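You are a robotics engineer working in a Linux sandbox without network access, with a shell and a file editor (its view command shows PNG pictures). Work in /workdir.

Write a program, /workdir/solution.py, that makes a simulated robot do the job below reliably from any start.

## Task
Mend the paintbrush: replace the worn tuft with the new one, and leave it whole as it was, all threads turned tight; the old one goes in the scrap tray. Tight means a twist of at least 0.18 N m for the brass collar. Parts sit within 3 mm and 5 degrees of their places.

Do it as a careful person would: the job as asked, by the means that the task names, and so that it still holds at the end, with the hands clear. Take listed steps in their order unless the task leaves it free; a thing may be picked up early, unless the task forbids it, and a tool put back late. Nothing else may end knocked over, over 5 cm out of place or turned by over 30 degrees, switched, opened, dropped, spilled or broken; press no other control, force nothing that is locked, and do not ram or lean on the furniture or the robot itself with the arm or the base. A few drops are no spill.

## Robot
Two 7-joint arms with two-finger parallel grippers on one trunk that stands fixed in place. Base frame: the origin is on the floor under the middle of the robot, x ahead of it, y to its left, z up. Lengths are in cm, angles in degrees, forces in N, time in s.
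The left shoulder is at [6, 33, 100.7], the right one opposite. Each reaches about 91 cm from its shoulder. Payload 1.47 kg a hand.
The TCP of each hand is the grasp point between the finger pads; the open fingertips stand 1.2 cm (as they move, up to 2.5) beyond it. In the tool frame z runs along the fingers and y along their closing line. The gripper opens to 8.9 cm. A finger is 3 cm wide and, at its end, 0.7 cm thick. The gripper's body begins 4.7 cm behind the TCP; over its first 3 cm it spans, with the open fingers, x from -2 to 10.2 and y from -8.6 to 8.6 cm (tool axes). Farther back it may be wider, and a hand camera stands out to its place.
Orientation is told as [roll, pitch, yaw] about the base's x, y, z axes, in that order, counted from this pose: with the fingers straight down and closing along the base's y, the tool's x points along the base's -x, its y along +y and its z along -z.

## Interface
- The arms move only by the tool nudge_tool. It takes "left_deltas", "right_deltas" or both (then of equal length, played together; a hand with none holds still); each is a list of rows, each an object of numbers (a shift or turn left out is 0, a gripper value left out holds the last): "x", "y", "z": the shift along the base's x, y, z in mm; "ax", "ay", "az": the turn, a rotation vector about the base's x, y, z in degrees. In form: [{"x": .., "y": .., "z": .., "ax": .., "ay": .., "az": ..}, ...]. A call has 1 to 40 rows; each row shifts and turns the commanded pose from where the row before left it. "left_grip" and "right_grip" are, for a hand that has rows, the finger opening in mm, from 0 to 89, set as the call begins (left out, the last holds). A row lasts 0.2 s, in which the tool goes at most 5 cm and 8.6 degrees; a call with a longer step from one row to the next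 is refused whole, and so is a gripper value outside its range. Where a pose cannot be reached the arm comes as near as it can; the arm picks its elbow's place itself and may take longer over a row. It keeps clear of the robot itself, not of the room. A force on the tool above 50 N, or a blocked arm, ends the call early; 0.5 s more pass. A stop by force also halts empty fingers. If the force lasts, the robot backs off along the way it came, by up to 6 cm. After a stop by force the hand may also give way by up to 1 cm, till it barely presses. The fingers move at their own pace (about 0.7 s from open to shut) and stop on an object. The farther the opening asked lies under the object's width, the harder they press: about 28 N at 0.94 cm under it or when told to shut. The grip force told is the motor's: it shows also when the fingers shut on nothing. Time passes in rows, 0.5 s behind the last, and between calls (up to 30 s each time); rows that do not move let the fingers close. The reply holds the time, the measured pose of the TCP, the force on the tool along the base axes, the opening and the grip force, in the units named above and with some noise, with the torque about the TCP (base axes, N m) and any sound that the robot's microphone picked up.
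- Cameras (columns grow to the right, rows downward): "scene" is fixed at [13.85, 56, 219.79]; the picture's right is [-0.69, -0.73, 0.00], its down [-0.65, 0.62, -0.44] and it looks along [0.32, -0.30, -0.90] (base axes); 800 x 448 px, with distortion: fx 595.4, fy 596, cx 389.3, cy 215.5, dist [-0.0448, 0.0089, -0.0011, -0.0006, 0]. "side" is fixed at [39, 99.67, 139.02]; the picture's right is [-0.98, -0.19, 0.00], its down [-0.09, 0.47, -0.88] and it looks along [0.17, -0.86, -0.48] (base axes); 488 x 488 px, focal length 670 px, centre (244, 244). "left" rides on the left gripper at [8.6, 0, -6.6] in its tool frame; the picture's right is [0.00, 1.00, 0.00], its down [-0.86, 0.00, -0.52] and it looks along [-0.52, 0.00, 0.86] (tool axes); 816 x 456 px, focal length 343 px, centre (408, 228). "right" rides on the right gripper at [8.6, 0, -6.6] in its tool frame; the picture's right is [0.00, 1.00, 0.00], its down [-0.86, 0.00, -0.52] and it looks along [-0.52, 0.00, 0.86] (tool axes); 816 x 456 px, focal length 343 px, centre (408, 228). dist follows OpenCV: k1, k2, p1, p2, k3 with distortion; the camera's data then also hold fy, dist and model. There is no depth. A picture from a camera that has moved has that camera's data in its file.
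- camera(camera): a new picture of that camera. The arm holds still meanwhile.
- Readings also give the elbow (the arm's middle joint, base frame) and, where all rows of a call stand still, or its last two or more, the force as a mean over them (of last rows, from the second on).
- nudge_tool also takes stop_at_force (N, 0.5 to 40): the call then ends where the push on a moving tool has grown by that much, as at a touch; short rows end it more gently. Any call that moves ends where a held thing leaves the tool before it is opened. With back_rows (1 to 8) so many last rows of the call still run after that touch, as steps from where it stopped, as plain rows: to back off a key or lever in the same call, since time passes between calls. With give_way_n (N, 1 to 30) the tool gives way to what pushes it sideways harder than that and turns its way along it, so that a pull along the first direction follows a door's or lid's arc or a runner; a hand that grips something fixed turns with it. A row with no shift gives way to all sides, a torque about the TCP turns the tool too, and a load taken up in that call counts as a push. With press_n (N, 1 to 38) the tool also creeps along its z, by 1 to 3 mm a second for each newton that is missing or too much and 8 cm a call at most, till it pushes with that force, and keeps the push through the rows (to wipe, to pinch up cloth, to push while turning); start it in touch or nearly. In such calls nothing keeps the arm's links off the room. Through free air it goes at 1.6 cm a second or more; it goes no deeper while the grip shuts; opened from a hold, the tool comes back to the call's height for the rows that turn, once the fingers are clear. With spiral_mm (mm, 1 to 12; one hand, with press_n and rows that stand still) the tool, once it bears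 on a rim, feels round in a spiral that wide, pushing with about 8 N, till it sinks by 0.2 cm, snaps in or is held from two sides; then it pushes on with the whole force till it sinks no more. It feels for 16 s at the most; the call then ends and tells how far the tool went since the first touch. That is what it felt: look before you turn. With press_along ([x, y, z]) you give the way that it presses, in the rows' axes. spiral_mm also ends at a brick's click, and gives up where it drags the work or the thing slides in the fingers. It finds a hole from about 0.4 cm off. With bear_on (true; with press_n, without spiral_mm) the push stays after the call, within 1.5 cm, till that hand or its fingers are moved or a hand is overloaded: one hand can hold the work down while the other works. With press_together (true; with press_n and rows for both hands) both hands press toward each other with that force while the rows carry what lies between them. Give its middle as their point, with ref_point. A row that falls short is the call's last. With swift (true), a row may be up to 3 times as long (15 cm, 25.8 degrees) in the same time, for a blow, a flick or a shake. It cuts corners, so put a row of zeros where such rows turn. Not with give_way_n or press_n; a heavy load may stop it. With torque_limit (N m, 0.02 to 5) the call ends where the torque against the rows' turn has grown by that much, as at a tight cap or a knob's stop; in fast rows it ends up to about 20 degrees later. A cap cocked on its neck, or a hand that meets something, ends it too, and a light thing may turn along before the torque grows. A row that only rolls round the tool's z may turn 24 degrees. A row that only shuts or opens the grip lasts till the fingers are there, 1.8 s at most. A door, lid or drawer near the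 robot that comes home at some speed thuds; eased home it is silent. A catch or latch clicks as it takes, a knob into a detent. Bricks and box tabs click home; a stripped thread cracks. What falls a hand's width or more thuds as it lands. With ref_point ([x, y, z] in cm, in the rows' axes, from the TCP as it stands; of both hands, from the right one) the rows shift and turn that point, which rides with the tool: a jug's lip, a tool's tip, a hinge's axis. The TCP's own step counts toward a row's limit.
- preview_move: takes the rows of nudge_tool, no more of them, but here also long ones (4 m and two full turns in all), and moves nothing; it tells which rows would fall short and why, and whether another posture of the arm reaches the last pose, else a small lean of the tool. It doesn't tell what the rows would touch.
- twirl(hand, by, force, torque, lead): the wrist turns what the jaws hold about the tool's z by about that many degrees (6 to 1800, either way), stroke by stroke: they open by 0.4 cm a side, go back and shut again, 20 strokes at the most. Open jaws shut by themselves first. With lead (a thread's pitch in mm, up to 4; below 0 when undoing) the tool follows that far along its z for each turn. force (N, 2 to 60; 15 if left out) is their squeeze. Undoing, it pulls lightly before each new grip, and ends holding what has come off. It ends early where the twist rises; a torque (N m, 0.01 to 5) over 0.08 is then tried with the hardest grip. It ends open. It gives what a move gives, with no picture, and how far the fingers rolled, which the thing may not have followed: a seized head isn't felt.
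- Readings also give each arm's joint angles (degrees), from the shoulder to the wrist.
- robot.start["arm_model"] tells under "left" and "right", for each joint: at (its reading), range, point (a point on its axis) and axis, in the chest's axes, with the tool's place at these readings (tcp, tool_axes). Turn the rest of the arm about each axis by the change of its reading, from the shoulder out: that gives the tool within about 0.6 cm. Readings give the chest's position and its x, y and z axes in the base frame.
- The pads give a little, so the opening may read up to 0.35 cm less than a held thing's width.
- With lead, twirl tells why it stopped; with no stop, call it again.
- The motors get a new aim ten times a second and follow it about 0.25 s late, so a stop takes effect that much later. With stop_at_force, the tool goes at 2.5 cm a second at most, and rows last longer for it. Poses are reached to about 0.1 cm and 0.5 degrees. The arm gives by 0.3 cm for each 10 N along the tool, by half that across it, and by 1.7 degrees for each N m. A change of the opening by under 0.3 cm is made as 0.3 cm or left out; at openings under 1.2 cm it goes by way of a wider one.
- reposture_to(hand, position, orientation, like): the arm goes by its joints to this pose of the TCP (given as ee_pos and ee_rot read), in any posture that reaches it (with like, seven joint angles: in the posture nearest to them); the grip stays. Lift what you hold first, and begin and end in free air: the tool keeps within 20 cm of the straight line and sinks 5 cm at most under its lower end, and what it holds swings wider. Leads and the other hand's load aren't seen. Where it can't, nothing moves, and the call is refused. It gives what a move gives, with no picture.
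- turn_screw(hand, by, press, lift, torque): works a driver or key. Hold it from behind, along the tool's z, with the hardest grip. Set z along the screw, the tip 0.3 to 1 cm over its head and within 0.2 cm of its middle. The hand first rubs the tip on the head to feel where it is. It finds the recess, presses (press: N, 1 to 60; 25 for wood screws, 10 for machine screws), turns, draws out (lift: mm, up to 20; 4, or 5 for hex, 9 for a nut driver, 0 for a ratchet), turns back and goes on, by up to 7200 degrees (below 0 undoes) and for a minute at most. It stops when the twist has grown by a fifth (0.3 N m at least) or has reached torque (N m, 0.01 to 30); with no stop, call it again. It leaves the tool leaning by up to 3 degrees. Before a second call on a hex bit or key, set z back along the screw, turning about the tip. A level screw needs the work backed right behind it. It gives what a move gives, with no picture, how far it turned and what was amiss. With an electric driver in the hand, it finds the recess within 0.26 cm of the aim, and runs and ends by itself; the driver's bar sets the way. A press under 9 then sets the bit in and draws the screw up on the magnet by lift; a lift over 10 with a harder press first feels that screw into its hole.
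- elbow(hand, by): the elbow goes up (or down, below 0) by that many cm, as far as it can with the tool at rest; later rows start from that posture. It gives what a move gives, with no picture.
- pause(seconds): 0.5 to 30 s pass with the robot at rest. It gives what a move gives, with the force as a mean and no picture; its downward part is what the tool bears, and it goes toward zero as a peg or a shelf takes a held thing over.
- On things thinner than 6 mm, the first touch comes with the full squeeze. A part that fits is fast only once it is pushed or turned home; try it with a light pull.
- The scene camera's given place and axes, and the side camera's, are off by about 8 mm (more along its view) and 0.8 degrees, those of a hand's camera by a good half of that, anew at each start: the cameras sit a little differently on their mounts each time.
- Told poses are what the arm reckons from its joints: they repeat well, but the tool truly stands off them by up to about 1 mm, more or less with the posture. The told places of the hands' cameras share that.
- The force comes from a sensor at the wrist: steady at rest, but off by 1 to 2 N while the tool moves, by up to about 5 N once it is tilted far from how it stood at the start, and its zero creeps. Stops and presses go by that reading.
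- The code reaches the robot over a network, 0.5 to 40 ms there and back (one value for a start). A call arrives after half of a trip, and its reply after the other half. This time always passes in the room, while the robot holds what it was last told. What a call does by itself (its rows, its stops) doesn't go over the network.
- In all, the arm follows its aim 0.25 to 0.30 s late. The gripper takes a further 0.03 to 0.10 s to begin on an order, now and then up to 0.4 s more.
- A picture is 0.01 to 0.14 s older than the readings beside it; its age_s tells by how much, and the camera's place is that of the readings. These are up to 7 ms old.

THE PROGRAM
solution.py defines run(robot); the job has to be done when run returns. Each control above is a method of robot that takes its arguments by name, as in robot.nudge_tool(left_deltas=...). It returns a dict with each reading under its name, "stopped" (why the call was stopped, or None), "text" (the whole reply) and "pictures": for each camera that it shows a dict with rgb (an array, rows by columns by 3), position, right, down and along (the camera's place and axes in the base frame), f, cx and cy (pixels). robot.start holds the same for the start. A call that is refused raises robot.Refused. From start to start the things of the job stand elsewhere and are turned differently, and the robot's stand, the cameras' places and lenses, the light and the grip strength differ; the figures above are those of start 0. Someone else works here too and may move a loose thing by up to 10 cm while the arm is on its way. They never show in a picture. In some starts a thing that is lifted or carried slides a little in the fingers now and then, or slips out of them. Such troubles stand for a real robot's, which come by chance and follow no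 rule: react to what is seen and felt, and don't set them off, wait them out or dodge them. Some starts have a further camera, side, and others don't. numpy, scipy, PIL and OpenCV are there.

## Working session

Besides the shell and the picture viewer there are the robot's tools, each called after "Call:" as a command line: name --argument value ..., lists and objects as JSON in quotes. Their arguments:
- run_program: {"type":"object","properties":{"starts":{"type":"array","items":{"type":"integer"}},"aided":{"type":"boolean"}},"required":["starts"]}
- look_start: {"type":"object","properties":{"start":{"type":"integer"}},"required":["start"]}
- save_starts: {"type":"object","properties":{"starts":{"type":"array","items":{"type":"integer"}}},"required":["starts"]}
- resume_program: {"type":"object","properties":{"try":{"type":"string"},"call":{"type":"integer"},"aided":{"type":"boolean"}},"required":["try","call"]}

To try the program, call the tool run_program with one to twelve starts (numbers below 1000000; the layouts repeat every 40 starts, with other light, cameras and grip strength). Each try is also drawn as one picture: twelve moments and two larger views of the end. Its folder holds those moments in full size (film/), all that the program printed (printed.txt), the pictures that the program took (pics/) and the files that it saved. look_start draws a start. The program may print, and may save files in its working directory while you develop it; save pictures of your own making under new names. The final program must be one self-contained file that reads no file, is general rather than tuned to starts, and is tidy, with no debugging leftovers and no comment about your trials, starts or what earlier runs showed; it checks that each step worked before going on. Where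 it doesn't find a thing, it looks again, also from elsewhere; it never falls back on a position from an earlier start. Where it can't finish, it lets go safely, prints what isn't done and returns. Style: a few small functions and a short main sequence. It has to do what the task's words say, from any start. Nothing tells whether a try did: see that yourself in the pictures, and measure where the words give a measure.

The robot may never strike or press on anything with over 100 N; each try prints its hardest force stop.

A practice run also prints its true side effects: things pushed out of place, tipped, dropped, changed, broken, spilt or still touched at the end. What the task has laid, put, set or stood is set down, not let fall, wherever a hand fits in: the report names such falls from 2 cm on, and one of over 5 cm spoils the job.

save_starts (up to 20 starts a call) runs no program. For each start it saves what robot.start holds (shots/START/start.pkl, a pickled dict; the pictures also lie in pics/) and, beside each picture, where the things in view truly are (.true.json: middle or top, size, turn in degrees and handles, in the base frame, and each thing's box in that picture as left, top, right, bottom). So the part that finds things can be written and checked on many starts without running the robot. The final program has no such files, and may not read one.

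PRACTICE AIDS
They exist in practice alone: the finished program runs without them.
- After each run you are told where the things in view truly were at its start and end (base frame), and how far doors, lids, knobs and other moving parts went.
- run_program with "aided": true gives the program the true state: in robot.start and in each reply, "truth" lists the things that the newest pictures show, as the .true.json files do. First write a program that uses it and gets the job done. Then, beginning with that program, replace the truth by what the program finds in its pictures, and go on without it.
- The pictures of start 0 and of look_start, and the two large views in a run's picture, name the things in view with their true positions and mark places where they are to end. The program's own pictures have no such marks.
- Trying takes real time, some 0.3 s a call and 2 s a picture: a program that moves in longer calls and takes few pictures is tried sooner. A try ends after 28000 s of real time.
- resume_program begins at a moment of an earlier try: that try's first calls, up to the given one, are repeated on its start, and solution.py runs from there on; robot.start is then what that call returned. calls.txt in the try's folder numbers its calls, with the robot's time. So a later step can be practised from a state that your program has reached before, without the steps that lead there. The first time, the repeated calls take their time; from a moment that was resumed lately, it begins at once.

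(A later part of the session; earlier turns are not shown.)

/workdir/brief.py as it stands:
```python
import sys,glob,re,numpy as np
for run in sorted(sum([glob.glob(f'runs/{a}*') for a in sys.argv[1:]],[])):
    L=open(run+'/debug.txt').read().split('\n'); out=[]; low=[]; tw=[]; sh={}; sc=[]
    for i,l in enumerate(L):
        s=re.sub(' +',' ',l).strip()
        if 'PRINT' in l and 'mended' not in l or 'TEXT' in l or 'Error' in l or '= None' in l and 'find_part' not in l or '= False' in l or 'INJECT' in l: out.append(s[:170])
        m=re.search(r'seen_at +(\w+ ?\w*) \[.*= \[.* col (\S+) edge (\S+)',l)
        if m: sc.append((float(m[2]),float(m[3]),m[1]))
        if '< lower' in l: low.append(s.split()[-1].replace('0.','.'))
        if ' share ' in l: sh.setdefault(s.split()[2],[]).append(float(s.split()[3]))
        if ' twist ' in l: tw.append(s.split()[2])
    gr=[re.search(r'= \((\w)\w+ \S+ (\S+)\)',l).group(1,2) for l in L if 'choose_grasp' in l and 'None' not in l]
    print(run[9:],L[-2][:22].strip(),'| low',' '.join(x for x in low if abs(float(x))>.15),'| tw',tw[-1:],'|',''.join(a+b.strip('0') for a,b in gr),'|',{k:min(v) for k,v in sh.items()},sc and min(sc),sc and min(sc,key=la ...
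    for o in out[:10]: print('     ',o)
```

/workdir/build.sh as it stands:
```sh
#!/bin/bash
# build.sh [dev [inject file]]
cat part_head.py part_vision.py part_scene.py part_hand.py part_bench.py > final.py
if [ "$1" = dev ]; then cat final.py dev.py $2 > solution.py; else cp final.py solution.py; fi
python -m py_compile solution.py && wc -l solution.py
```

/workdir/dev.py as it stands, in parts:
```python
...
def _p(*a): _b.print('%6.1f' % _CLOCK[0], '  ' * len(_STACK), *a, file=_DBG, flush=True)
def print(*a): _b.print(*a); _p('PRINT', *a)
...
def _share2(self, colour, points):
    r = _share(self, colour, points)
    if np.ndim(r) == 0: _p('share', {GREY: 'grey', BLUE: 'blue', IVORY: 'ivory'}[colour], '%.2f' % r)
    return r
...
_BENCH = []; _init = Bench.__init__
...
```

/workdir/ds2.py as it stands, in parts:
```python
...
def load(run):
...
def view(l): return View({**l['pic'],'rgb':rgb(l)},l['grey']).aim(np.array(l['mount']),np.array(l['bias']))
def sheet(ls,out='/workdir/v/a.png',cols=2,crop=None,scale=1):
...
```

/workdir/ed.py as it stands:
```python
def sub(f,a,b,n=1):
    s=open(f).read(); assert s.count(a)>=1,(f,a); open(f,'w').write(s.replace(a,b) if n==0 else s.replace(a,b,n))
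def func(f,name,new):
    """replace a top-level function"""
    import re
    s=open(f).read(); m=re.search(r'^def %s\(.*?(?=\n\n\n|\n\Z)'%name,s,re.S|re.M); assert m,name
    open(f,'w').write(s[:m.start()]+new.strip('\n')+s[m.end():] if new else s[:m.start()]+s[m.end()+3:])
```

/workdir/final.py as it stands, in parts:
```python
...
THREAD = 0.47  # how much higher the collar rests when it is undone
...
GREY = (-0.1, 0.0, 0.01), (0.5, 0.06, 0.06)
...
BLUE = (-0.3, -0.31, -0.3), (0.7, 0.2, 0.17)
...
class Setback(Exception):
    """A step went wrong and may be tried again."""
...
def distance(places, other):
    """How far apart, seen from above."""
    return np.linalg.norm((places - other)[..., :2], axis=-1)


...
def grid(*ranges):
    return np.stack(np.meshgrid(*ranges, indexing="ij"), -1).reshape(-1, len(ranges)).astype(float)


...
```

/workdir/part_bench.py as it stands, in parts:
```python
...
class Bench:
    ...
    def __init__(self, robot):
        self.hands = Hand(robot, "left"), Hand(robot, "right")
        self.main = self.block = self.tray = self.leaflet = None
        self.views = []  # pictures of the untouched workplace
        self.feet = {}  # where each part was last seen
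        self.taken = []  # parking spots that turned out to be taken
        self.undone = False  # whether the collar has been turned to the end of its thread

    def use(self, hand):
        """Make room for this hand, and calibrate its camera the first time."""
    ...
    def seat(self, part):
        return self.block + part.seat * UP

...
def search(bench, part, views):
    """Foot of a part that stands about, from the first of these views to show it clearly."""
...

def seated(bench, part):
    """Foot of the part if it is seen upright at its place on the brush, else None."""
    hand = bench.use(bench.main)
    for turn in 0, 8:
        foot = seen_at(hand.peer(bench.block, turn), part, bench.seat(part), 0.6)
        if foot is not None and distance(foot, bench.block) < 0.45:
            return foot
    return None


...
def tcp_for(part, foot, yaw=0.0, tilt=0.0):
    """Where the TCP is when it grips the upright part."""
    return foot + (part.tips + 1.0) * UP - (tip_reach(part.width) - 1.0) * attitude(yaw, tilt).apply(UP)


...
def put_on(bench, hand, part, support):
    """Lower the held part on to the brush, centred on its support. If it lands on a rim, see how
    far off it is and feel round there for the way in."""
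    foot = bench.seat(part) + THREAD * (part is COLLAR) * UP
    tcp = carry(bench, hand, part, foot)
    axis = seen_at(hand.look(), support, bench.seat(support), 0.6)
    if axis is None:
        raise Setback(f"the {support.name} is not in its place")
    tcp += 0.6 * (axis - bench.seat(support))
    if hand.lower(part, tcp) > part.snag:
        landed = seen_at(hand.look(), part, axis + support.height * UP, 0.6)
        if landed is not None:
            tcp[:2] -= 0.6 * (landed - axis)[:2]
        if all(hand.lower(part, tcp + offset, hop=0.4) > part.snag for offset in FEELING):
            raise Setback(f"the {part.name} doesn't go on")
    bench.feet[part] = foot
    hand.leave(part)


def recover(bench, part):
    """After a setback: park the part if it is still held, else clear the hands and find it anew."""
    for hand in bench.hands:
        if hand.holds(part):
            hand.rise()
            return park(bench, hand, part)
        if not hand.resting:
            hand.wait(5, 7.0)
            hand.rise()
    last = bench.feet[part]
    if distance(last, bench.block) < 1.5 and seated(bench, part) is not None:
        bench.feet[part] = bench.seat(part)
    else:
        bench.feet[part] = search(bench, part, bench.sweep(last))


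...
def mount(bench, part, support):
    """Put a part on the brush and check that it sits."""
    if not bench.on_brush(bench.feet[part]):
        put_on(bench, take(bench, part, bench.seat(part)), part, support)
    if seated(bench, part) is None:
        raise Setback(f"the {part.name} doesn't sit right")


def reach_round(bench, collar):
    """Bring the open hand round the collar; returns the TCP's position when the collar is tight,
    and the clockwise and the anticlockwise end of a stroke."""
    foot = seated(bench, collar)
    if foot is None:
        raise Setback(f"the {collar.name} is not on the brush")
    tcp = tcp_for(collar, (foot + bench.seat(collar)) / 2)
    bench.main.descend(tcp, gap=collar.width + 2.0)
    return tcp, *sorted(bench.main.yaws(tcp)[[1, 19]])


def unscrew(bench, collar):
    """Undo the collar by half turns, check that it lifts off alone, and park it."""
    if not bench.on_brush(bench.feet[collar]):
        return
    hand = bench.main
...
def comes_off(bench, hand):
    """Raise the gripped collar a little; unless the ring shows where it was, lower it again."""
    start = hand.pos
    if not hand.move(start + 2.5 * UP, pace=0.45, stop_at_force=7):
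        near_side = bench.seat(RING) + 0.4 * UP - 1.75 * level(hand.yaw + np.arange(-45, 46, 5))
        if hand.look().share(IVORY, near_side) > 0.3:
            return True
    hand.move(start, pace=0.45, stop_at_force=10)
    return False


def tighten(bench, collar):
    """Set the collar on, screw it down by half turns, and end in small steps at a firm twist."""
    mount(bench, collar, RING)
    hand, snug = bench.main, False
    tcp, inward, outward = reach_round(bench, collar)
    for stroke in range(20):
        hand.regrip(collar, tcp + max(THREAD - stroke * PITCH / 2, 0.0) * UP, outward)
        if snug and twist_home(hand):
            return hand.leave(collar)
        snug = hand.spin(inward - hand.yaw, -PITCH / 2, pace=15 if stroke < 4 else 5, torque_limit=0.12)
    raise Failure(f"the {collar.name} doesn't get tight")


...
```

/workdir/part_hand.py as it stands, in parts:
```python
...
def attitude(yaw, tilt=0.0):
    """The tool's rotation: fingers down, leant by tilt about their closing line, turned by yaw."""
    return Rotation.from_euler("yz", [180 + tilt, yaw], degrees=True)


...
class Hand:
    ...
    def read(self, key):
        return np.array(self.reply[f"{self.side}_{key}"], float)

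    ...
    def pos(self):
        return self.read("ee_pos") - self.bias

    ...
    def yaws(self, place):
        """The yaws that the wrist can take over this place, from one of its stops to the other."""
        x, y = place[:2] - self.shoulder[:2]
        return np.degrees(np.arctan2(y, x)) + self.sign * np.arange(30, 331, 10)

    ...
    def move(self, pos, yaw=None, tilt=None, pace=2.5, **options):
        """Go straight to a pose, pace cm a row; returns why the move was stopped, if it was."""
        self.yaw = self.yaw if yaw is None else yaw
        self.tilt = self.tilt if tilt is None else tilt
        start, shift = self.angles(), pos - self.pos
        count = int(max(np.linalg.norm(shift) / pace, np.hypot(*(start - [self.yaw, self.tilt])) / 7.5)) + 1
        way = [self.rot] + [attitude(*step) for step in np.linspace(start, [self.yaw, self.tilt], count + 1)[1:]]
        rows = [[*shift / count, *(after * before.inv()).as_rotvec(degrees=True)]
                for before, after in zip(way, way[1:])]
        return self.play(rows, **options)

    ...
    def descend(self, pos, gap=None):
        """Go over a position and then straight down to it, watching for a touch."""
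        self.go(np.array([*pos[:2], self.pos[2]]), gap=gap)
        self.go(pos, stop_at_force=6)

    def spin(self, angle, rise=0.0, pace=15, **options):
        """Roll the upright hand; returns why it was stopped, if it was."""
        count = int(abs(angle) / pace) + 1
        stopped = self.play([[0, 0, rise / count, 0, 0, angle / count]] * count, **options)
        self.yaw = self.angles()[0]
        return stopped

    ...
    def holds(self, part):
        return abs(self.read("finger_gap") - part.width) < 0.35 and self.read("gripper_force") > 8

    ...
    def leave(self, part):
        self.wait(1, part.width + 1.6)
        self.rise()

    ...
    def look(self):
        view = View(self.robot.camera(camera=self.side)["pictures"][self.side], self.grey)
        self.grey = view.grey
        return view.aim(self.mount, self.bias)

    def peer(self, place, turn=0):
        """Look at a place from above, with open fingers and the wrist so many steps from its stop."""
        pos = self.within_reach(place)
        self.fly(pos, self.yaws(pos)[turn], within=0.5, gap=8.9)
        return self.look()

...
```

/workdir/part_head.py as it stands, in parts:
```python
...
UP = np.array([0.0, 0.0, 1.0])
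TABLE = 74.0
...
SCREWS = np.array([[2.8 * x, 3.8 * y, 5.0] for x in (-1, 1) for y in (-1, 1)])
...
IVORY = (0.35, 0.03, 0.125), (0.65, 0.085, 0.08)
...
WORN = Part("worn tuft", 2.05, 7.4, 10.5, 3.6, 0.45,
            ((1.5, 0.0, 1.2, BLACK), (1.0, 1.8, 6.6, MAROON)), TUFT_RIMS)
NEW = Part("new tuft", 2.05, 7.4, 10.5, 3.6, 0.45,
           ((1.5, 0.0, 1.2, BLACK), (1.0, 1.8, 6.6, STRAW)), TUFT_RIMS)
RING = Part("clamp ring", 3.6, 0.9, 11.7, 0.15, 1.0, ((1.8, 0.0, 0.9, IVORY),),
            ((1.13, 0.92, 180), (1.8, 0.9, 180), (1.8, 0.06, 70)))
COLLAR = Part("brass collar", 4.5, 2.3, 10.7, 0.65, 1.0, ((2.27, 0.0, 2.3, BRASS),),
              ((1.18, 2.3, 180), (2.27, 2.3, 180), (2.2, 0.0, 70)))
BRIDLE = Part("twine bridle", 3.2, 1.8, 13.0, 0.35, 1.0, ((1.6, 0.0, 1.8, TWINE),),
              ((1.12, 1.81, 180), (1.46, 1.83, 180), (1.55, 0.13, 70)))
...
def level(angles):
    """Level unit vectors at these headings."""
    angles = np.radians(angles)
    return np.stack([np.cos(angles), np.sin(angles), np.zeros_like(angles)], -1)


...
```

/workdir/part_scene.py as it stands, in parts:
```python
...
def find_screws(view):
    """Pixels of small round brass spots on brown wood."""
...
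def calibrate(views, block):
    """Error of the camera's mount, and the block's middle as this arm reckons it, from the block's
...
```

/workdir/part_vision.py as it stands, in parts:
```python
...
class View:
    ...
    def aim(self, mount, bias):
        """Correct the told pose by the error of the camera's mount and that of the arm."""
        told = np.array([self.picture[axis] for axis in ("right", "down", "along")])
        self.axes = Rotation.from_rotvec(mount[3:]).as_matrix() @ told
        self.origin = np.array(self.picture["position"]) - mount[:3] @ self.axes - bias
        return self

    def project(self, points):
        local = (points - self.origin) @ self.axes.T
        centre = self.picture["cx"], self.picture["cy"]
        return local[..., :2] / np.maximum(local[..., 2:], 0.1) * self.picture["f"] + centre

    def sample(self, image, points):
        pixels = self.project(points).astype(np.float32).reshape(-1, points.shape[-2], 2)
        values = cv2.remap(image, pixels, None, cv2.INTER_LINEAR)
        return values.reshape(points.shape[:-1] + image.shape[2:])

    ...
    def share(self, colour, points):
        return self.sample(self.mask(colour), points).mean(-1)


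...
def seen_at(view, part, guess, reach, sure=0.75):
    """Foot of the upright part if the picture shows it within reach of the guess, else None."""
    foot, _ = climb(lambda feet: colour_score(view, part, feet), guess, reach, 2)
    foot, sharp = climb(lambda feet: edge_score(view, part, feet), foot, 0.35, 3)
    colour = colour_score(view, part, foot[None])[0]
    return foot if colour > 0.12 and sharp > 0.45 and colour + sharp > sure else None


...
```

```bash
cd /workdir && sed -n '/> unscrew/,$p' runs/025_start110/debug.txt | cut -c1-150 | grep -v find_part | head -24; cat > t2.py <<'EOF'
from ds2 import *
A=load('025_start110')
ls=[l for l in A if l['t']>50]
for l in ls[:9]: print(l['t'],l['tag'],np.round(l['pos'],2),l['rot'],l['gap'])
sheet([l for l in ls if 'comes_off' in l['tag']]+[l for l in ls if l['t']>236][:1],cols=4,crop=(250,0,570,330),scale=1.0)
EOF
python t2.py
```

```text
  49.6  > unscrew  brass collar
  51.2    < seen_at  brass collar [60.14, -8.98, 84.7] 0.60 = [60.21, -9.0, 84.7]  col 0.61 edge 0.66
 129.4      share ivory 0.13
 131.2    < comes_off  right = False 
 133.9  PRINT Trying again: the brass collar doesn't come off.
 133.9  > recover  brass collar
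 136.6    < seen_at  brass collar [60.14, -8.98, 84.7] 0.60 = [60.32, -9.01, 84.7]  col 0.62 edge 0.61
 136.6  > unscrew  brass collar
 137.6    < seen_at  brass collar [60.14, -8.98, 84.7] 0.60 = [60.35, -9.03, 84.7]  col 0.63 edge 0.60
 180.8      share ivory 0.00
 182.6    < comes_off  right = False 
 185.3  PRINT Trying again: the brass collar doesn't come off.
 185.3  > recover  brass collar
 188.1    < seen_at  brass collar [60.14, -8.98, 84.7] 0.60 = [60.34, -9.04, 84.7]  col 0.63 edge 0.61
 188.1  > unscrew  brass collar
 188.9    < seen_at  brass collar [60.14, -8.98, 84.7] 0.60 = [60.36, -9.04, 84.7]  col 0.60 edge 0.61
 232.2      share ivory 0.00
 234.1    < comes_off  right = False 
 236.8  PRINT Trying again: the brass collar doesn't come off.
 236.8  > recover  brass collar
 239.5    < seen_at  brass collar [60.14, -8.98, 84.7] 0.60 = [60.78, -9.19, 84.7]  col 0.46 edge 0.59
 242.3    < seen_at  brass collar [60.14, -8.98, 84.7] 0.60 = [60.38, -9.43, 84.7]  col 0.67 edge 0.58
 242.3    > search  brass collar <generator object Bench.sweep at 0x7f5b750a2840>
 300.3  PRINT Stopped: the brass collar is not found. Not done: unscrew the brass collar; take off the clamp ring; put the worn tuft in the scrap tray
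51.2 unscrew [60.11 -8.98 95.74] [-0.1, 0.4, -6.1] 8.89
129.4 unscrew comes_off [60.18 -8.97 90.86] [0.2, -0.2, -15.9] 4.49
136.6 recover [60.19 -8.94 95.73] [-0.2, 0.0, -6.2] 8.89
137.6 unscrew [60.07 -9.   95.65] [0.3, -0.1, -6.2] 8.89
180.8 unscrew comes_off [60.27 -8.96 90.75] [0.4, -0.7, -16.2] 4.49
188.1 recover [60.15 -9.01 95.75] [0.2, -0.1, -5.8] 8.89
188.9 unscrew [60.15 -8.96 95.64] [0.2, -0.1, -5.9] 8.89
232.2 unscrew comes_off [60.26 -9.05 90.92] [0.4, -0.2, -16.1] 4.49
239.5 recover [60.18 -8.91 95.72] [-0.1, -0.1, -6.0] 8.89
```

View /workdir/v/a.png

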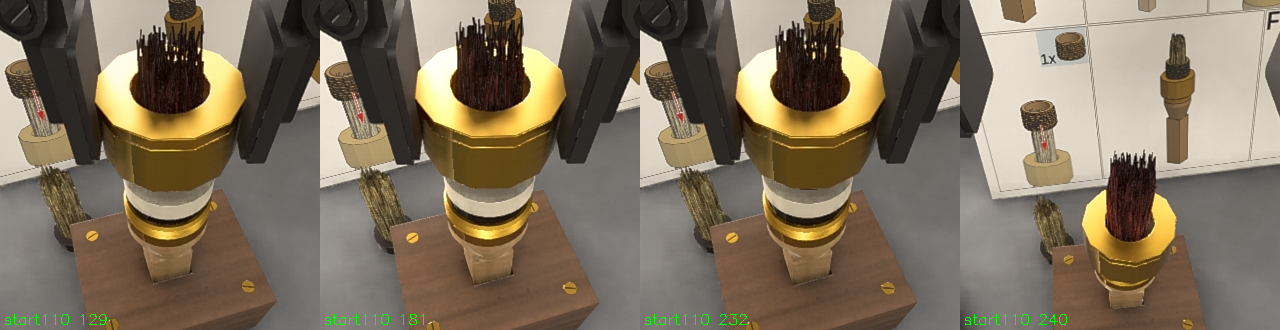

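```bash
cd /workdir && grep -h calibrate runs/025_start110/debug.txt runs/02[01]_start110/debug.txt | cut -c1-140; cat > t6.py <<'EOF'
from ds2 import *
import re,sys,pickle
from multiprocessing import Pool
def calib2(views, values, part, z, w):
    seen=[(v,find_screws(v)) for v in views]; pairs=[]; marks=[]
    for v,px in seen:
        v.aim(values[:6],np.zeros(3))
        if len(px):
            ap=np.linalg.norm(v.project(SCREWS+[*values[6:],TABLE])[:,None]-px,axis=-1); near=ap.min(1)<3
            pairs.append((v,SCREWS[near],px[ap.argmin(1)[near]],1))
        f=seen_at(v,part,np.array([*values[6:],TABLE+part.seat]),.6) if w else None
        if f is not None: pairs.append((v,np.array([[0,0,part.seat+z]]),v.project(f+z*UP)[None],w))
    def mis(x): return np.concatenate([*[w*(v.aim(x[:6],np.zeros(3)).project(p+[*x[6:],TABLE])-px).ravel() for v,p,px,w in pairs],x[:3]/.8,x[3:6]/.012])
    return least_squares(mis,values,loss='soft_l1',x_scale='jac').x
def job(run):
    A=load(os.path.basename(run)); txt=open(run+'/debug.txt').read()
    m=re.search(r'find_block.*= (\[.*\])',txt); ls=[l for l in A if l['tag']=='survey'][2:6]; side=ls[0]['side']
    views=[view(l) for l in ls]; r=calibrate(views,np.array(eval(m[1])))
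    if r is None: return []
    v0=np.array([*r[0],*r[1][:2]]); cal=[v0,calib2(views,v0,BRIDLE,1.6,1),calib2(views,v0,BRIDLE,1.6,.5),calib2(views,v0,COLLAR,1.8,.5)]
    tb=np.round(v0[6:]); out=[]
    for l in A:
        if l['side']!=side or l['tag']=='survey' or 'search' in l['tag']: continue
        v=None
        for p in NEW,WORN,RING,BRIDLE,COLLAR:
            t=l['truth'].get(p.name)
            if not t: continue
            f=np.array([*t['centre'][:2],t['foot_top_z'][0]]); d=np.array(l['pos'])-f
            if np.hypot(*d[:2])>1.5: continue
            inhand=abs(l['gap']-p.width)<.2 and f[2]>89
            if f[2]>80 and not inhand and p is not BRIDLE: continue
            kind='hand' if inhand else 'brush' if f[2]>80 else 'hover' if d[2]<13 else 'high'
            v=v or view(l); e=[]
            for c in cal:
                g=seen_at(v.aim(c[:6],np.zeros(3)),p,f,.6)
                e.append([np.nan]*2 if g is None else g[:2]-f[:2]-(c[6:]-tb))
            out.append((os.path.basename(run),kind,p.name,np.array(e)))
    return out
R=sum(Pool(2).map(job,sorted(glob.glob('runs/020*')+glob.glob('runs/018*')+glob.glob('runs/017_start[467]*'))),[])
pickle.dump(R,open('t6.pkl','wb'))
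for k in 'hand','brush','hover','high':
    E=np.array([r[3] for r in R if r[1]==k]); n=np.linalg.norm(E,axis=-1); print(k,len(E),'rms',np.sqrt(np.nanmean(n**2,0)).round(3),'max',np.nanmax(n,0).round(2))
EOF
time python t6.py
```

```text
  15.8    < calibrate (   ) [60.5, -9.0, 74.0] = ([-0.41, 0.36, -0.47, -0.0, -0.0, -0.01] [60.14, -8.98, 74.0]) 
  15.8    < calibrate (   ) [60.5, -9.0, 74.0] = ([-0.45, 0.42, -0.46, -0.0, -0.0, -0.0] [60.15, -8.98, 74.0]) 
  15.5    < calibrate (   ) [60.5, -9.0, 74.0] = ([-0.42, 0.42, -0.42, -0.0, -0.0, -0.0] [60.14, -8.99, 74.0]) 
hand 133 rms [0.115 0.105 0.104 0.139] max [0.23 0.21 0.2  0.3 ]
brush 43 rms [0.08  0.062 0.064 0.075] max [0.18 0.12 0.14 0.14]
hover 76 rms [0.097 0.086 0.087 0.112] max [0.2  0.2  0.21 0.26]
high 169 rms [0.077 0.076 0.076 0.079] max [0.23 0.23 0.23 0.24]
real	0m35.543s
user	1m4.323s
sys	0m1.614s
```

```bash
cd /workdir && cat > t2.py <<'EOF'
from ds2 import *
import re
ls=[]
for run in sorted(glob.glob('runs/02[015]*')):
    A=load(os.path.basename(run))
    m=re.search(r'calibrate.*= \(\[.*\] \[(.*?), (.*?), 74',open(run+'/debug.txt').read()); block=np.array([float(m[1]),float(m[2]),74.])
    for l in [l for l in A if 'comes_off' in l['tag']][:2]:
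        v=view(l); yaw=l['rot'][2]; im=cv2.imread(l['file']); sh=[]
        for h in np.arange(-.2,1.1,.2):
            p=block+(RING.seat+h)*UP-1.75*level(yaw+np.arange(-45,46,5)); sh.append(v.share(IVORY,p))
        p=block+(RING.seat+.4)*UP-1.75*level(yaw+np.arange(-45,46,5))
        for u,w in v.project(p): cv2.circle(im,(int(u),int(w)),1,(255,0,255),-1)
        l['im']=im; print(run[5:],np.round(sh,1),np.round(np.median(v.sample(v.features,p),0),2))
        if '110' in run: ls.append(l)
sheet(ls[-3:],cols=3,crop=(330,150,490,270),scale=2.5)
EOF
python t2.py
```

```text
020_start110 [0.  0.2 1.  1.  1.  1.  1. ] [0.32 0.05 0.14]
020_start112 [0.  0.2 0.9 0.9 0.9 0.9 0.3] [0.5  0.03 0.07]
020_start113 [0.  0.4 0.9 0.9 0.9 0.9 1. ] [0.5  0.03 0.07]
020_start114 [0.  0.6 1.  1.  1.  1.  0.5] [0.22 0.05 0.15]
020_start116 [0.  0.8 1.  1.  1.  1.  0.6] [0.33 0.05 0.14]
020_start119 [0.  0.  0.6 0.8 0.7 0.7 0.5] [0.23 0.07 0.18]
020_start120 [0.  0.1 0.8 0.8 0.7 0.8 0.7] [0.3  0.06 0.18]
020_start121 [0.1 0.8 0.9 0.9 0.9 0.9 0.6] [0.5  0.03 0.07]
020_start122 [0.2 0.8 1.  1.  1.  0.9 0.4] [0.36 0.04 0.16]
020_start124 [0.  0.5 0.8 0.9 0.9 0.9 0.6] [0.33 0.06 0.16]
020_start125 [0.1 0.4 0.8 0.9 1.  0.9 0.7] [0.11 0.03 0.11]
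020_start127 [0.1 0.9 0.9 0.9 0.9 0.1 0. ] [0.29 0.06 0.16]
021_start110 [0. 0. 1. 1. 1. 1. 1.] [0.3  0.05 0.14]
021_start110 [0. 0. 0. 0. 0. 0. 0.] [-0.17  0.2   0.36]
021_start119 [0.  0.  0.8 0.8 0.8 0.8 0.6] [0.5  0.03 0.07]
021_start125 [0.  0.  0.9 1.  1.  1.  0.8] [0.05 0.03 0.11]
025_start110 [0.  0.  0.  0.1 1.  1.  1. ] [-0.86  0.11  0.24]
025_start110 [0.  0.  0.  0.  0.2 0.9 1. ] [-1.54  0.28  0.38]
```

View /workdir/v/a.png

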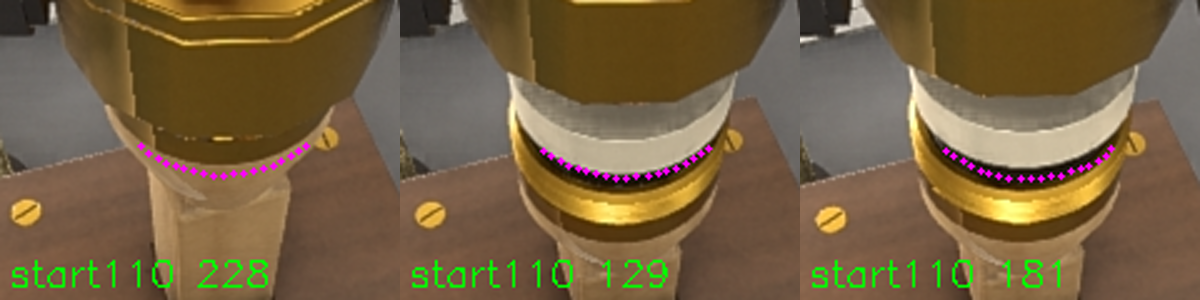

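```bash
cd /workdir && python - <<'EOF'
from ed import *
B='part_bench.py'; H='part_hand.py'
sub(B,"        self.undone = False  # whether the collar has been turned to the end of its thread","        self.undone = False  # whether the collar is past the end of its thread")
sub(B,"        return self.block + part.seat * UP","        return self.block + (part.seat + THREAD * (part is COLLAR and self.undone)) * UP")
sub(B,"    foot = bench.seat(part) + THREAD * (part is COLLAR) * UP\n","    foot = bench.seat(part)\n")
sub(B,"distance(foot, bench.block) < 0.45","distance(foot, bench.block) < 0.5")
func(B,'reach_round','''
def reach_round(bench, collar):
    """Bring the open hand round the collar, and find its axis from two opposite sides. Returns the
    TCP's position when the collar is tight, and the yaws at the ends of a stroke."""
    hand, feet = bench.main, [seated(bench, collar)]
    if feet[0] is not None:
        hand.descend(tcp_for(collar, feet.pop()), gap=collar.width + 2.5)
        for yaw in hand.yaws(bench.block)[[1, 19]]:
            hand.spin(yaw - hand.yaw, pace=20)
            feet.append(seen_at(hand.look(), collar, bench.seat(collar), 0.6))
    if any(foot is None for foot in feet):
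        raise Setback(f"the {collar.name} is not on the brush")
    bench.block[:2] = np.mean(feet, axis=0)[:2]
    return tcp_for(collar, bench.block + collar.seat * UP), *sorted(hand.yaws(bench.block)[[1, 19]])
''')
sub(B,'''        near_side = bench.seat(RING) + 0.4 * UP - 1.75 * level(hand.yaw + np.arange(-45, 46, 5))
        if hand.look().share(IVORY, near_side) > 0.3:
''','''        near_side = bench.seat(RING) - 1.75 * level(hand.yaw + np.arange(-45, 46, 5))
        if hand.look().share(IVORY, near_side + grid([0], [0], np.arange(0, 1.3, 0.2))[:, None]).max() > 0.4:
''')
sub(B,'''            return hand.leave(collar)
''','''            bench.undone = False
            return hand.leave(collar)
''')
sub(H,'''        way = [self.rot] + [attitude(*step) for step in np.linspace(start, [self.yaw, self.tilt], count + 1)[1:]]
''','''        steps = np.linspace(start, [self.yaw, self.tilt], count + 1)[1:]
        way = [self.rot] + [attitude(*step) for step in steps]
''')
sub('dev.py',"if np.ndim(r) == 0: _p('share', {GREY: 'grey', BLUE: 'blue', IVORY: 'ivory'}[colour], '%.2f' % r)","if np.ndim(r) == 0 or _STACK[-1:] == ['comes_off']: _p('share', {GREY: 'grey', BLUE: 'blue', IVORY: 'ivory'}[colour], '%.2f' % r.max())")
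EOF
./build.sh dev; awk 'length>110' final.py
```

```text
961 solution.py
```

Call:
run_program --starts '[110]' --aided true

```text
start 110: the program ran to its end; ended at 478 s after 323 calls; force stops 0; side effects: none; picture: runs/026_start110/film.png
truly, at the start (base frame, cm): new tuft middle [66.3, -3.8, 77.7], turned -147.0 degrees; twine bridle middle [60.0, -9.0, 87.9], turned -90.0 degrees; brass collar middle [60.0, -9.0, 85.8], turned -90.0 degrees; worn tuft middle [60.0, -9.0, 88.2], turned -90.0 degrees; scrap tray top [56.6, 9.2, 74.4], turned -71.0 degrees; paintbrush handle middle [60.0, -9.0, 79.9], turned -90.0 degrees; scrap tray middle [56.6, 9.2, 75.3], turned -71.0 degrees
truly, at the end (base frame, cm): new tuft middle [60.0, -9.0, 88.2], turned -12.0 degrees; twine bridle middle [60.1, -8.9, 87.9], turned -88.0 degrees; brass collar middle [60.0, -9.0, 85.8], turned 174.0 degrees; worn tuft middle [56.5, 9.6, 78.1], turned -66.0 degrees; scrap tray top [56.6, 9.2, 74.4], turned -71.0 degrees; madder red t-shirt middle [48.2, 40.4, 76.6], its own corners (two of the hem, then the upper outer ends) [[50.0, 39.7, 74.1], [46.6, 45.5, 74.1], [44.4, 49.1, 74.5], [54.8, 33.1, 74.1]], the middle of its top edge [48.2, 51.9, 74.1], 24% lying open; brush stock middle [51.1, -53.0, 75.1], turned -90.0 degrees; locking peg middle [64.1, -46.9, 76.5], turned -90.0 degrees; locking peg middle [64.1, -55.1, 76.5], turned -90.0 degrees; short cane middle [68.7, -51.0, 77.8], turned -90.0 degrees; short cane middle [68.7, -46.9, 77.8], turned -90.0 degrees; short cane middle [68.7, -55.1, 77.8], turned -90.0 degrees; short cane middle [68.7, -42.8, 77.8], turned -90.0 degrees; short cane middle [68.7, -59.2, 77.8], turned -90.0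 degrees; rake brush leaflet middle [84.4, -70.0, 87.3], turned -90.0 degrees
Trying again: the brass collar is not where it was.
The brush is mended.
```

```bash
cd /workdir && python brief.py 026; grep 'seen_at  brass' runs/026_start110/debug.txt | cut -c1-150
```

```text
start110 474.7  PRINT The brus | low .76 | tw ['0.35'] | rrrrrrrr | {'grey': 0.94, 'ivory': 1.0, 'blue': 0.72} (0.31, 0.59, 'brass collar') (0.31, 0.59, 'brass collar')
      303.4 < seen_at brass collar [51.26, -17.13, 74.0] 1.20 = None true [47.9, -25.3] 74.0 tilt 0 col 0.00 edge 0.05
      303.4 PRINT Trying again: the brass collar is not where it was.
  52.0    < seen_at  brass collar [60.15, -9.01, 84.7] 0.60 = [60.13, -9.0, 84.7] true [60.0, -9.0] 84.7 tilt 0 col 0.62 edge 0.66
  57.5    < seen_at  brass collar [60.15, -9.01, 84.7] 0.60 = [60.14, -8.97, 84.7] true [60.0, -9.0] 84.7 tilt 0 col 0.34 edge 0.60
  60.2    < seen_at  brass collar [60.15, -9.01, 84.7] 0.60 = [60.07, -8.95, 84.7] true [60.0, -9.0] 84.7 tilt 0 col 0.46 edge 0.63
 158.3        < seen_at  brass collar [51.1, -16.96, 74.0] 1.20 = [51.28, -17.13, 74.0] true [51.1, -17.2] 74.0 tilt 0 col 0.70 edge 0.79
 292.6        < seen_at  brass collar [51.1, -16.96, 74.0] 1.20 = [51.26, -17.13, 74.0] true [51.1, -17.2] 74.0 tilt 0 col 0.77 edge 0.80
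 303.4        < seen_at  brass collar [51.26, -17.13, 74.0] 1.20 = None true [47.9, -25.3] 74.0 tilt 0 col 0.00 edge 0.05
 311.0        < seen_at  brass collar [48.1, -25.76, 74.0] 0.60 = [48.01, -25.35, 74.0] true [47.9, -25.3] 74.0 tilt 0 col 0.73 edge 0.78
 313.1        < seen_at  brass collar [48.01, -25.35, 74.0] 1.20 = [47.97, -25.31, 74.0] true [47.9, -25.3] 74.0 tilt 0 col 0.78 edge 0.76
 323.2        < seen_at  brass collar [47.97, -25.31, 74.0] 1.20 = [48.03, -25.3, 74.0] true [47.9, -25.3] 74.0 tilt 0 col 0.46 edge 0.79
 345.3      < seen_at  brass collar [60.1, -8.96, 85.17] 0.60 = [60.09, -9.04, 85.17] true [60.0, -9.0] 85.1 tilt 0 col 0.61 edge 0.65
 346.1    < seen_at  brass collar [60.1, -8.96, 85.17] 0.60 = [60.08, -9.01, 85.17] true [60.0, -9.0] 85.1 tilt 0 col 0.60 edge 0.64
 351.9    < seen_at  brass collar [60.1, -8.96, 85.17] 0.60 = [60.15, -8.99, 85.17] true [60.0, -9.0] 85.1 tilt 0 col 0.31 edge 0.59
 354.3    < seen_at  brass collar [60.1, -8.96, 85.17] 0.60 = [60.09, -9.04, 85.17] true [60.0, -9.0] 85.1 tilt 0 col 0.37 edge 0.59
 464.9      < seen_at  brass collar [60.12, -9.02, 84.7] 0.60 = [60.13, -8.93, 84.7] true [60.0, -9.0] 84.7 tilt 0 col 0.59 edge 0.63
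```

```bash
cd /workdir && python - <<'EOF'
from ed import *
B='part_bench.py'
func(B,'reach_round','''
def reach_round(bench, collar):
    """Bring the open hand round the collar, and refine its axis from two opposite sides. Returns
    the TCP's position when the collar is tight, and the yaws at the ends of a stroke."""
    if seated(bench, collar) is None:
        raise Setback(f"the {collar.name} is not on the brush")
    hand, feet = bench.main, []
    hand.descend(tcp_for(collar, bench.seat(collar)), gap=collar.width + 2.5)
    ends = hand.yaws(bench.block)[[1, 19]]
    for yaw in ends:
        hand.spin(yaw - hand.yaw, pace=20)
        feet.append(seen_at(hand.look(), collar, bench.seat(collar), 0.6))
    if all(foot is not None for foot in feet):
        bench.block[:2] = np.mean(feet, axis=0)[:2]
    return tcp_for(collar, bench.block + collar.seat * UP), *sorted(ends)
''')
func(B,'seated','''
def seated(bench, part):
    """Whether the part is seen upright at its place on the brush."""
    for turn in 0, 8:
        foot = seen_at(bench.use(bench.main).peer(bench.block, turn), part, bench.seat(part), 0.6)
        if foot is not None and distance(foot, bench.block) < 0.5:
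            return True
    return False
''')
sub(B,"seated(bench, part) is not None","seated(bench, part)")
sub(B,"if seated(bench, part) is None","if not seated(bench, part)")
sub(B,"if seated(bench, collar) is None","if not seated(bench, collar)")
EOF
cat > inj1.py <<'EOF'

# injected drops of the collar in each of its two lifts
_DROP = {}
def _inject(spy, name, k):
    if name != 'nudge_tool': return
    side = 'left' if 'left_deltas' in k else 'right'
    h = [x for x in _BENCH[0].hands if x.side == side][0]; rows = k[side + '_deltas']
    key = _STACK[0] if _STACK else None
    if not h.holds(COLLAR) or _DROP.get(key) or sum(r['z'] for r in rows) < 35: return
    rng = np.random.default_rng(int(abs(h.pos[0]) * 1000))
    n = int(rng.integers(2, len(rows) + 1)) if key == 'unscrew' else int(rng.integers(3, 8))
    spy.r.nudge_tool(**{side + '_deltas': rows[:n]})
    k[side + '_deltas'] = rows[n:] + [{'z': 0}] * 3; k[side + '_grip'] = 50.0
    _DROP[key] = True; _p('INJECT drop', key, n, len(rows))
EOF
./build.sh dev inj1.py
```

```text
975 solution.py
```

Call:
run_program --starts '[203,204,205,206]' --aided true

```text
start 203: the program ran to its end; ended at 559 s after 380 calls; force stops 0; side effects: none; picture: runs/027_start203/film.png
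truly, at the start (base frame, cm): new tuft middle [57.0, 11.2, 77.7], turned 137.0 degrees; twine bridle middle [65.0, 1.0, 87.9], turned -90.0 degrees; brass collar middle [65.0, 1.0, 85.8], turned -90.0 degrees; worn tuft middle [65.0, 1.0, 88.2], turned -90.0 degrees; scrap tray top [67.1, 19.8, 74.4], turned -92.0 degrees; paintbrush handle middle [65.0, 1.0, 79.9], turned -90.0 degrees; locking peg middle [69.1, -36.9, 76.5], turned -90.0 degrees; brush stock middle [56.1, -43.0, 75.1], turned -90.0 degrees; short cane middle [73.7, -32.8, 77.8], turned -90.0 degrees
truly, at the end (base frame, cm): new tuft middle [65.0, 1.0, 88.2], turned 132.0 degrees; twine bridle middle [65.1, 1.0, 87.9], turned -90.0 degrees; brass collar middle [65.0, 1.0, 85.8], turned 60.0 degrees; worn tuft middle [67.6, 20.6, 78.1], turned -70.0 degrees; scrap tray top [67.1, 19.8, 74.4], turned -92.0 degrees; madder red t-shirt middle [53.2, 50.4, 76.6], its own corners (two of the hem, then the upper outer ends) [[55.0, 49.6, 74.1], [51.6, 55.5, 74.1], [49.4, 59.1, 74.5], [59.8, 43.1, 74.1]], the middle of its top edge [53.2, 61.9, 74.1], 24% lying open; brush stock middle [56.1, -43.0, 75.1], turned -90.0 degrees; locking peg middle [69.1, -45.1, 76.5], turned -90.0 degrees; locking peg middle [69.1, -36.9, 76.5], turned -90.0 degrees; short cane middle [73.7, -49.2, 77.8], turned -90.0 degrees; short cane middle [73.7, -45.1, 77.8], turned -90.0 degrees; short cane middle [73.7, -41.0, 77.8], turned -90.0 degrees; short cane middle [73.7, -36.9, 77.8], turned -90.0 degrees; short cane middle [73.7, -32.8, 77.8], turned -90.0 degrees; brush yoke middle [57.0, -78.0, 74.5], turned -87.0 degrees; scrap tray middle [67.1, 19.8, 75.3], turned -92.0 degrees
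Trying again: the brass collar slipped out.
Trying again: the brass collar slipped out.
The brush is mended.

start 204: the program ran to its end; ended at 580 s after 395 calls; force stops 0; side effects: none; picture: runs/027_start204/film.png
truly, at the start (base frame, cm): new tuft middle [63.9, -10.8, 77.7], turned 116.0 degrees; twine bridle middle [60.0, 1.0, 87.9], turned -90.0 degrees; brass collar middle [60.0, 1.0, 85.8], turned -90.0 degrees; worn tuft middle [60.0, 1.0, 88.2], turned -90.0 degrees; scrap tray top [64.5, 17.0, 74.4], turned -115.0 degrees; paintbrush handle middle [60.0, 1.0, 79.9], turned -90.0 degrees
truly, at the end (base frame, cm): new tuft middle [60.0, 1.0, 88.2], turned 126.0 degrees; twine bridle middle [60.1, 1.0, 87.9], turned -90.0 degrees; brass collar middle [60.0, 1.0, 85.8], turned 61.0 degrees; worn tuft middle [64.9, 17.8, 78.1], turned -73.0 degrees; scrap tray top [64.5, 17.0, 74.4], turned -115.0 degrees; madder red t-shirt middle [48.2, 50.4, 76.6], its own corners (two of the hem, then the upper outer ends) [[50.0, 49.7, 74.1], [46.6, 55.5, 74.1], [44.4, 59.1, 74.5], [54.8, 43.1, 74.1]], the middle of its top edge [48.1, 61.9, 74.1], 24% lying open; brush stock middle [51.1, -43.0, 75.1], turned -90.0 degrees; locking peg middle [64.1, -45.1, 76.5], turned -90.0 degrees; short cane middle [68.7, -49.2, 77.8], turned -90.0 degrees; short cane middle [68.7, -45.1, 77.8], turned -90.0 degrees; locking peg middle [64.1, -36.9, 76.5], turned -90.0 degrees; short cane middle [68.7, -41.0, 77.8], turned -90.0 degrees; short cane middle [68.7, -36.9, 77.8], turned -90.0 degrees; short cane middle [68.7, -32.8, 77.8], turned -90.0 degrees; brush yoke middle [52.0, -78.0, 74.5], turned -87.0 degrees; rake brush leaflet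 middle [84.4, -60.0, 87.3], turned -90.0 degrees
Trying again: the brass collar slipped out.
Trying again: the brass collar slipped out.
The brush is mended.

start 205: the program ran to its end; ended at 586 s after 380 calls; force stops 0; side effects: none; picture: runs/027_start205/film.png
truly, at the start (base frame, cm): new tuft middle [62.1, -14.1, 77.7], turned -10.0 degrees; twine bridle middle [60.0, 1.0, 87.9], turned -90.0 degrees; brass collar middle [60.0, 1.0, 85.8], turned -90.0 degrees; worn tuft middle [60.0, 1.0, 88.2], turned -90.0 degrees; scrap tray top [49.1, 15.4, 74.4], turned -74.0 degrees; scrap tray middle [49.1, 15.4, 75.3], turned -74.0 degrees; paintbrush handle middle [60.0, 1.0, 79.9], turned -90.0 degrees; madder red t-shirt middle [48.2, 50.4, 76.6], its own corners (two of the hem, then the upper outer ends) [[50.0, 49.6, 74.1], [46.6, 55.5, 74.1], [44.4, 59.1, 74.5], [54.8, 43.1, 74.1]], the middle of its top edge [48.2, 61.9, 74.1], 24% lying open
truly, at the end (base frame, cm): new tuft middle [60.0, 1.0, 88.2], turned 3.0 degrees; twine bridle middle [60.0, 1.0, 87.9], turned -90.0 degrees; brass collar middle [60.0, 1.0, 85.8], turned -27.0 degrees; worn tuft middle [48.6, 15.8, 78.1], turned -78.0 degrees; scrap tray top [49.1, 15.4, 74.4], turned -74.0 degrees; madder red t-shirt middle [48.2, 50.4, 76.6], its own corners (two of the hem, then the upper outer ends) [[50.0, 49.6, 74.1], [46.6, 55.5, 74.1], [44.4, 59.1, 74.5], [54.8, 43.1, 74.1]], the middle of its top edge [48.2, 61.9, 74.1], 24% lying open; brush stock middle [51.1, -43.0, 75.1], turned -90.0 degrees; locking peg middle [64.1, -45.1, 76.5], turned -90.0 degrees; short cane middle [68.7, -49.2, 77.8], turned -90.0 degrees; short cane middle [68.7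, -45.1, 77.8], turned -90.0 degrees; locking peg middle [64.1, -36.9, 76.5], turned -90.0 degrees; short cane middle [68.7, -41.0, 77.8], turned -90.0 degrees; short cane middle [68.7, -36.9, 77.8], turned -90.0 degrees; short cane middle [68.7, -32.8, 77.8], turned -90.0 degrees; brush yoke middle [52.0, -78.0, 74.5], turned -87.0 degrees; rake brush leaflet middle [84.4, -60.0, 87.3], turned -90.0 degrees
Trying again: the brass collar slipped out.
Trying again: the brass collar slipped out.
The brush is mended.

start 206: the program ran to its end; ended at 441 s after 284 calls; force stops 0; side effects: none; picture: runs/027_start206/film.png
truly, at the start (base frame, cm): new tuft middle [72.1, -24.6, 77.7], turned -165.0 degrees; twine bridle middle [65.0, -4.0, 87.9], turned -90.0 degrees; brass collar middle [65.0, -4.0, 85.8], turned -90.0 degrees; worn tuft middle [65.0, -4.0, 88.2], turned -90.0 degrees; scrap tray top [59.8, 12.1, 74.4], turned -93.0 degrees; scrap tray middle [59.8, 12.1, 75.3], turned -93.0 degrees; paintbrush handle middle [65.0, -4.0, 79.9], turned -90.0 degrees; brush stock middle [56.1, -48.0, 75.1], turned -90.0 degrees
truly, at the end (base frame, cm): new tuft middle [65.0, -4.0, 88.2], turned -147.0 degrees; clamp ring middle [65.0, -3.9, 86.1], turned -89.0 degrees; twine bridle middle [54.1, -3.9, 74.9], turned -85.0 degrees; brass collar middle [59.6, -11.0, 76.3], turned 101.0 degrees; worn tuft middle [59.5, 12.7, 78.1], turned -76.0 degrees; scrap tray top [59.8, 12.1, 74.4], turned -93.0 degrees; madder red t-shirt middle [53.2, 45.4, 76.6], its own corners (two of the hem, then the upper outer ends) [[55.0, 44.7, 74.1], [51.6, 50.5, 74.1], [49.4, 54.1, 74.5], [59.8, 38.1, 74.1]], the middle of its top edge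 [53.2, 56.9, 74.1], 24% lying open; brush stock middle [56.1, -48.0, 75.1], turned -90.0 degrees; locking peg middle [69.1, -50.1, 76.5], turned -90.0 degrees; locking peg middle [69.1, -41.9, 76.5], turned -90.0 degrees; short cane middle [73.7, -50.1, 77.8], turned -90.0 degrees; short cane middle [73.7, -46.0, 77.8], turned -90.0 degrees; short cane middle [73.7, -54.2, 77.8], turned -90.0 degrees; short cane middle [73.7, -41.9, 77.8], turned -90.0 degrees; short cane middle [73.7, -37.8, 77.8], turned -90.0 degrees; brush yoke middle [57.0, -83.0, 74.5], turned -87.0 degrees
Trying again: the brass collar slipped out.
Trying again: the brass collar slipped out.
Stopped: the brass collar is not found. Not done: screw the brass collar tight; put back the twine bridle.
```

```bash
cd /workdir && python brief.py 027
```

```text
start203 555.5  PRINT The brus | low  | tw ['0.37'] | llllllll | {'grey': 0.94, 'ivory': 0.99, 'blue': 0.71} (0.35, 0.76, 'new tuft') (0.64, 0.58, 'brass collar')
      143.2 INJECT drop unscrew 2 4
      145.8 PRINT Trying again: the brass collar slipped out.
      369.1 INJECT drop tighten 3 13
      373.5 PRINT Trying again: the brass collar slipped out.
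start204 577.0  PRINT The brus | low  | tw ['0.35'] | lllrllll | {'grey': 0.97, 'ivory': 0.93, 'blue': 0.74} (0.43, 0.74, 'new tuft') (0.8, 0.56, 'twine bridle')
      137.8 INJECT drop unscrew 3 4
      140.3 PRINT Trying again: the brass collar slipped out.
      382.1 INJECT drop tighten 3 13
      386.4 PRINT Trying again: the brass collar slipped out.
start205 582.4  PRINT The brus | low .39 | tw ['0.37'] | lllrllrl | {'grey': 0.93, 'ivory': 0.9, 'blue': 0.71} (0.39, 0.77, 'new tuft') (0.69, 0.6, 'brass collar')
      139.1 INJECT drop unscrew 4 4
      142.0 PRINT Trying again: the brass collar slipped out.
      382.2 INJECT drop tighten 6 13
      386.5 PRINT Trying again: the brass collar slipped out.
start206 437.2  PRINT Stopped: | low  | tw [] | rrr-12rrr | {'grey': 0.97, 'ivory': 0.96, 'blue': 0.74} (0.38, 0.77, 'new tuft') (0.62, 0.63, 'twine bridle')
      134.2 INJECT drop unscrew 2 4
      136.8 PRINT Trying again: the brass collar slipped out.
      354.9 INJECT drop tighten 6 13
      359.2 TEXT ['heard: thud'] [55.94, -11.82, 95.77] [35.1, 14.9, -13.7, 100.1, 4.1, 65.8, -62.8]
      359.2 PRINT Trying again: the brass collar slipped out.
      437.2 PRINT Stopped: the brass collar is not found. Not done: screw the brass collar tight; put back the twine bridle.
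```

```bash
cd /workdir && grep -B4 -A8 'left the tool' runs/016_start16/debug.txt | cut -c1-210 | grep -v '< fit'; cat > t2.py <<'EOF'
from ds2 import *
A=load('027_start206')
ls=[l for l in A if l['t']>359][:4]
for l in ls: print(l['t'],l['truth'].get('brass collar'))
sheet(ls,cols=2,scale=.8)
EOF
python t2.py
```

```text
 290.9        < seen_at  brass collar [60.01, -21.02, 74.0] 1.20 = [59.93, -21.13, 74.0] true [59.9, -21.1] 74.0 tilt 0
 300.4        < seen_at  brass collar [59.93, -21.13, 74.0] 1.20 = [59.94, -21.22, 74.0] true [59.9, -21.1] 74.0 tilt 0
 307.8      TEXT ['stopped in row 5 (right hand): the held thing left the tool; the commanded pose is now the measured one'] [59.98, -21.18, 83.65] [28.2, 25.4, -17.7, 107.1, 10.1, 49.0, -46.9]
 307.8  PRINT Trying again: the brass collar slipped out.
 307.8  > recover  brass collar
 311.9    > search  brass collar [59.94, -21.22, 74.0]
 315.5      < spot_part  brass collar () = ([60.41, -21.02, 74.0] [0.0, 0.0, 1.0]) true [60.2, -21.0] 74.0 tilt 0
 315.5    < search = ([60.41, -21.02, 74.0] [0.0, 0.0, 1.0]) 
 315.5  > tighten  brass collar
 315.5    > mount  brass collar clamp ring
364.1 {'name': 'brass collar', 'centre': [59.6, -11.0, 76.3], 'size': [4.6, 4.6, 2.3], 'yaw': 101.0, 'tilt': 90, 'foot_top_z': [73.7, 78.9]}
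368.3 {'name': 'brass collar', 'centre': [59.6, -11.0, 76.3], 'size': [4.6, 4.6, 2.3], 'yaw': 101.0, 'tilt': 90, 'foot_top_z': [73.7, 78.9]}
372.6 {'name': 'brass collar', 'centre': [59.6, -11.0, 76.3], 'size': [4.6, 4.6, 2.3], 'yaw': 101.0, 'tilt': 90, 'foot_top_z': [73.7, 78.9]}
376.8 {'name': 'brass collar', 'centre': [59.6, -11.0, 76.3], 'size': [4.6, 4.6, 2.3], 'yaw': 101.0, 'tilt': 90, 'foot_top_z': [73.7, 78.9]}
```

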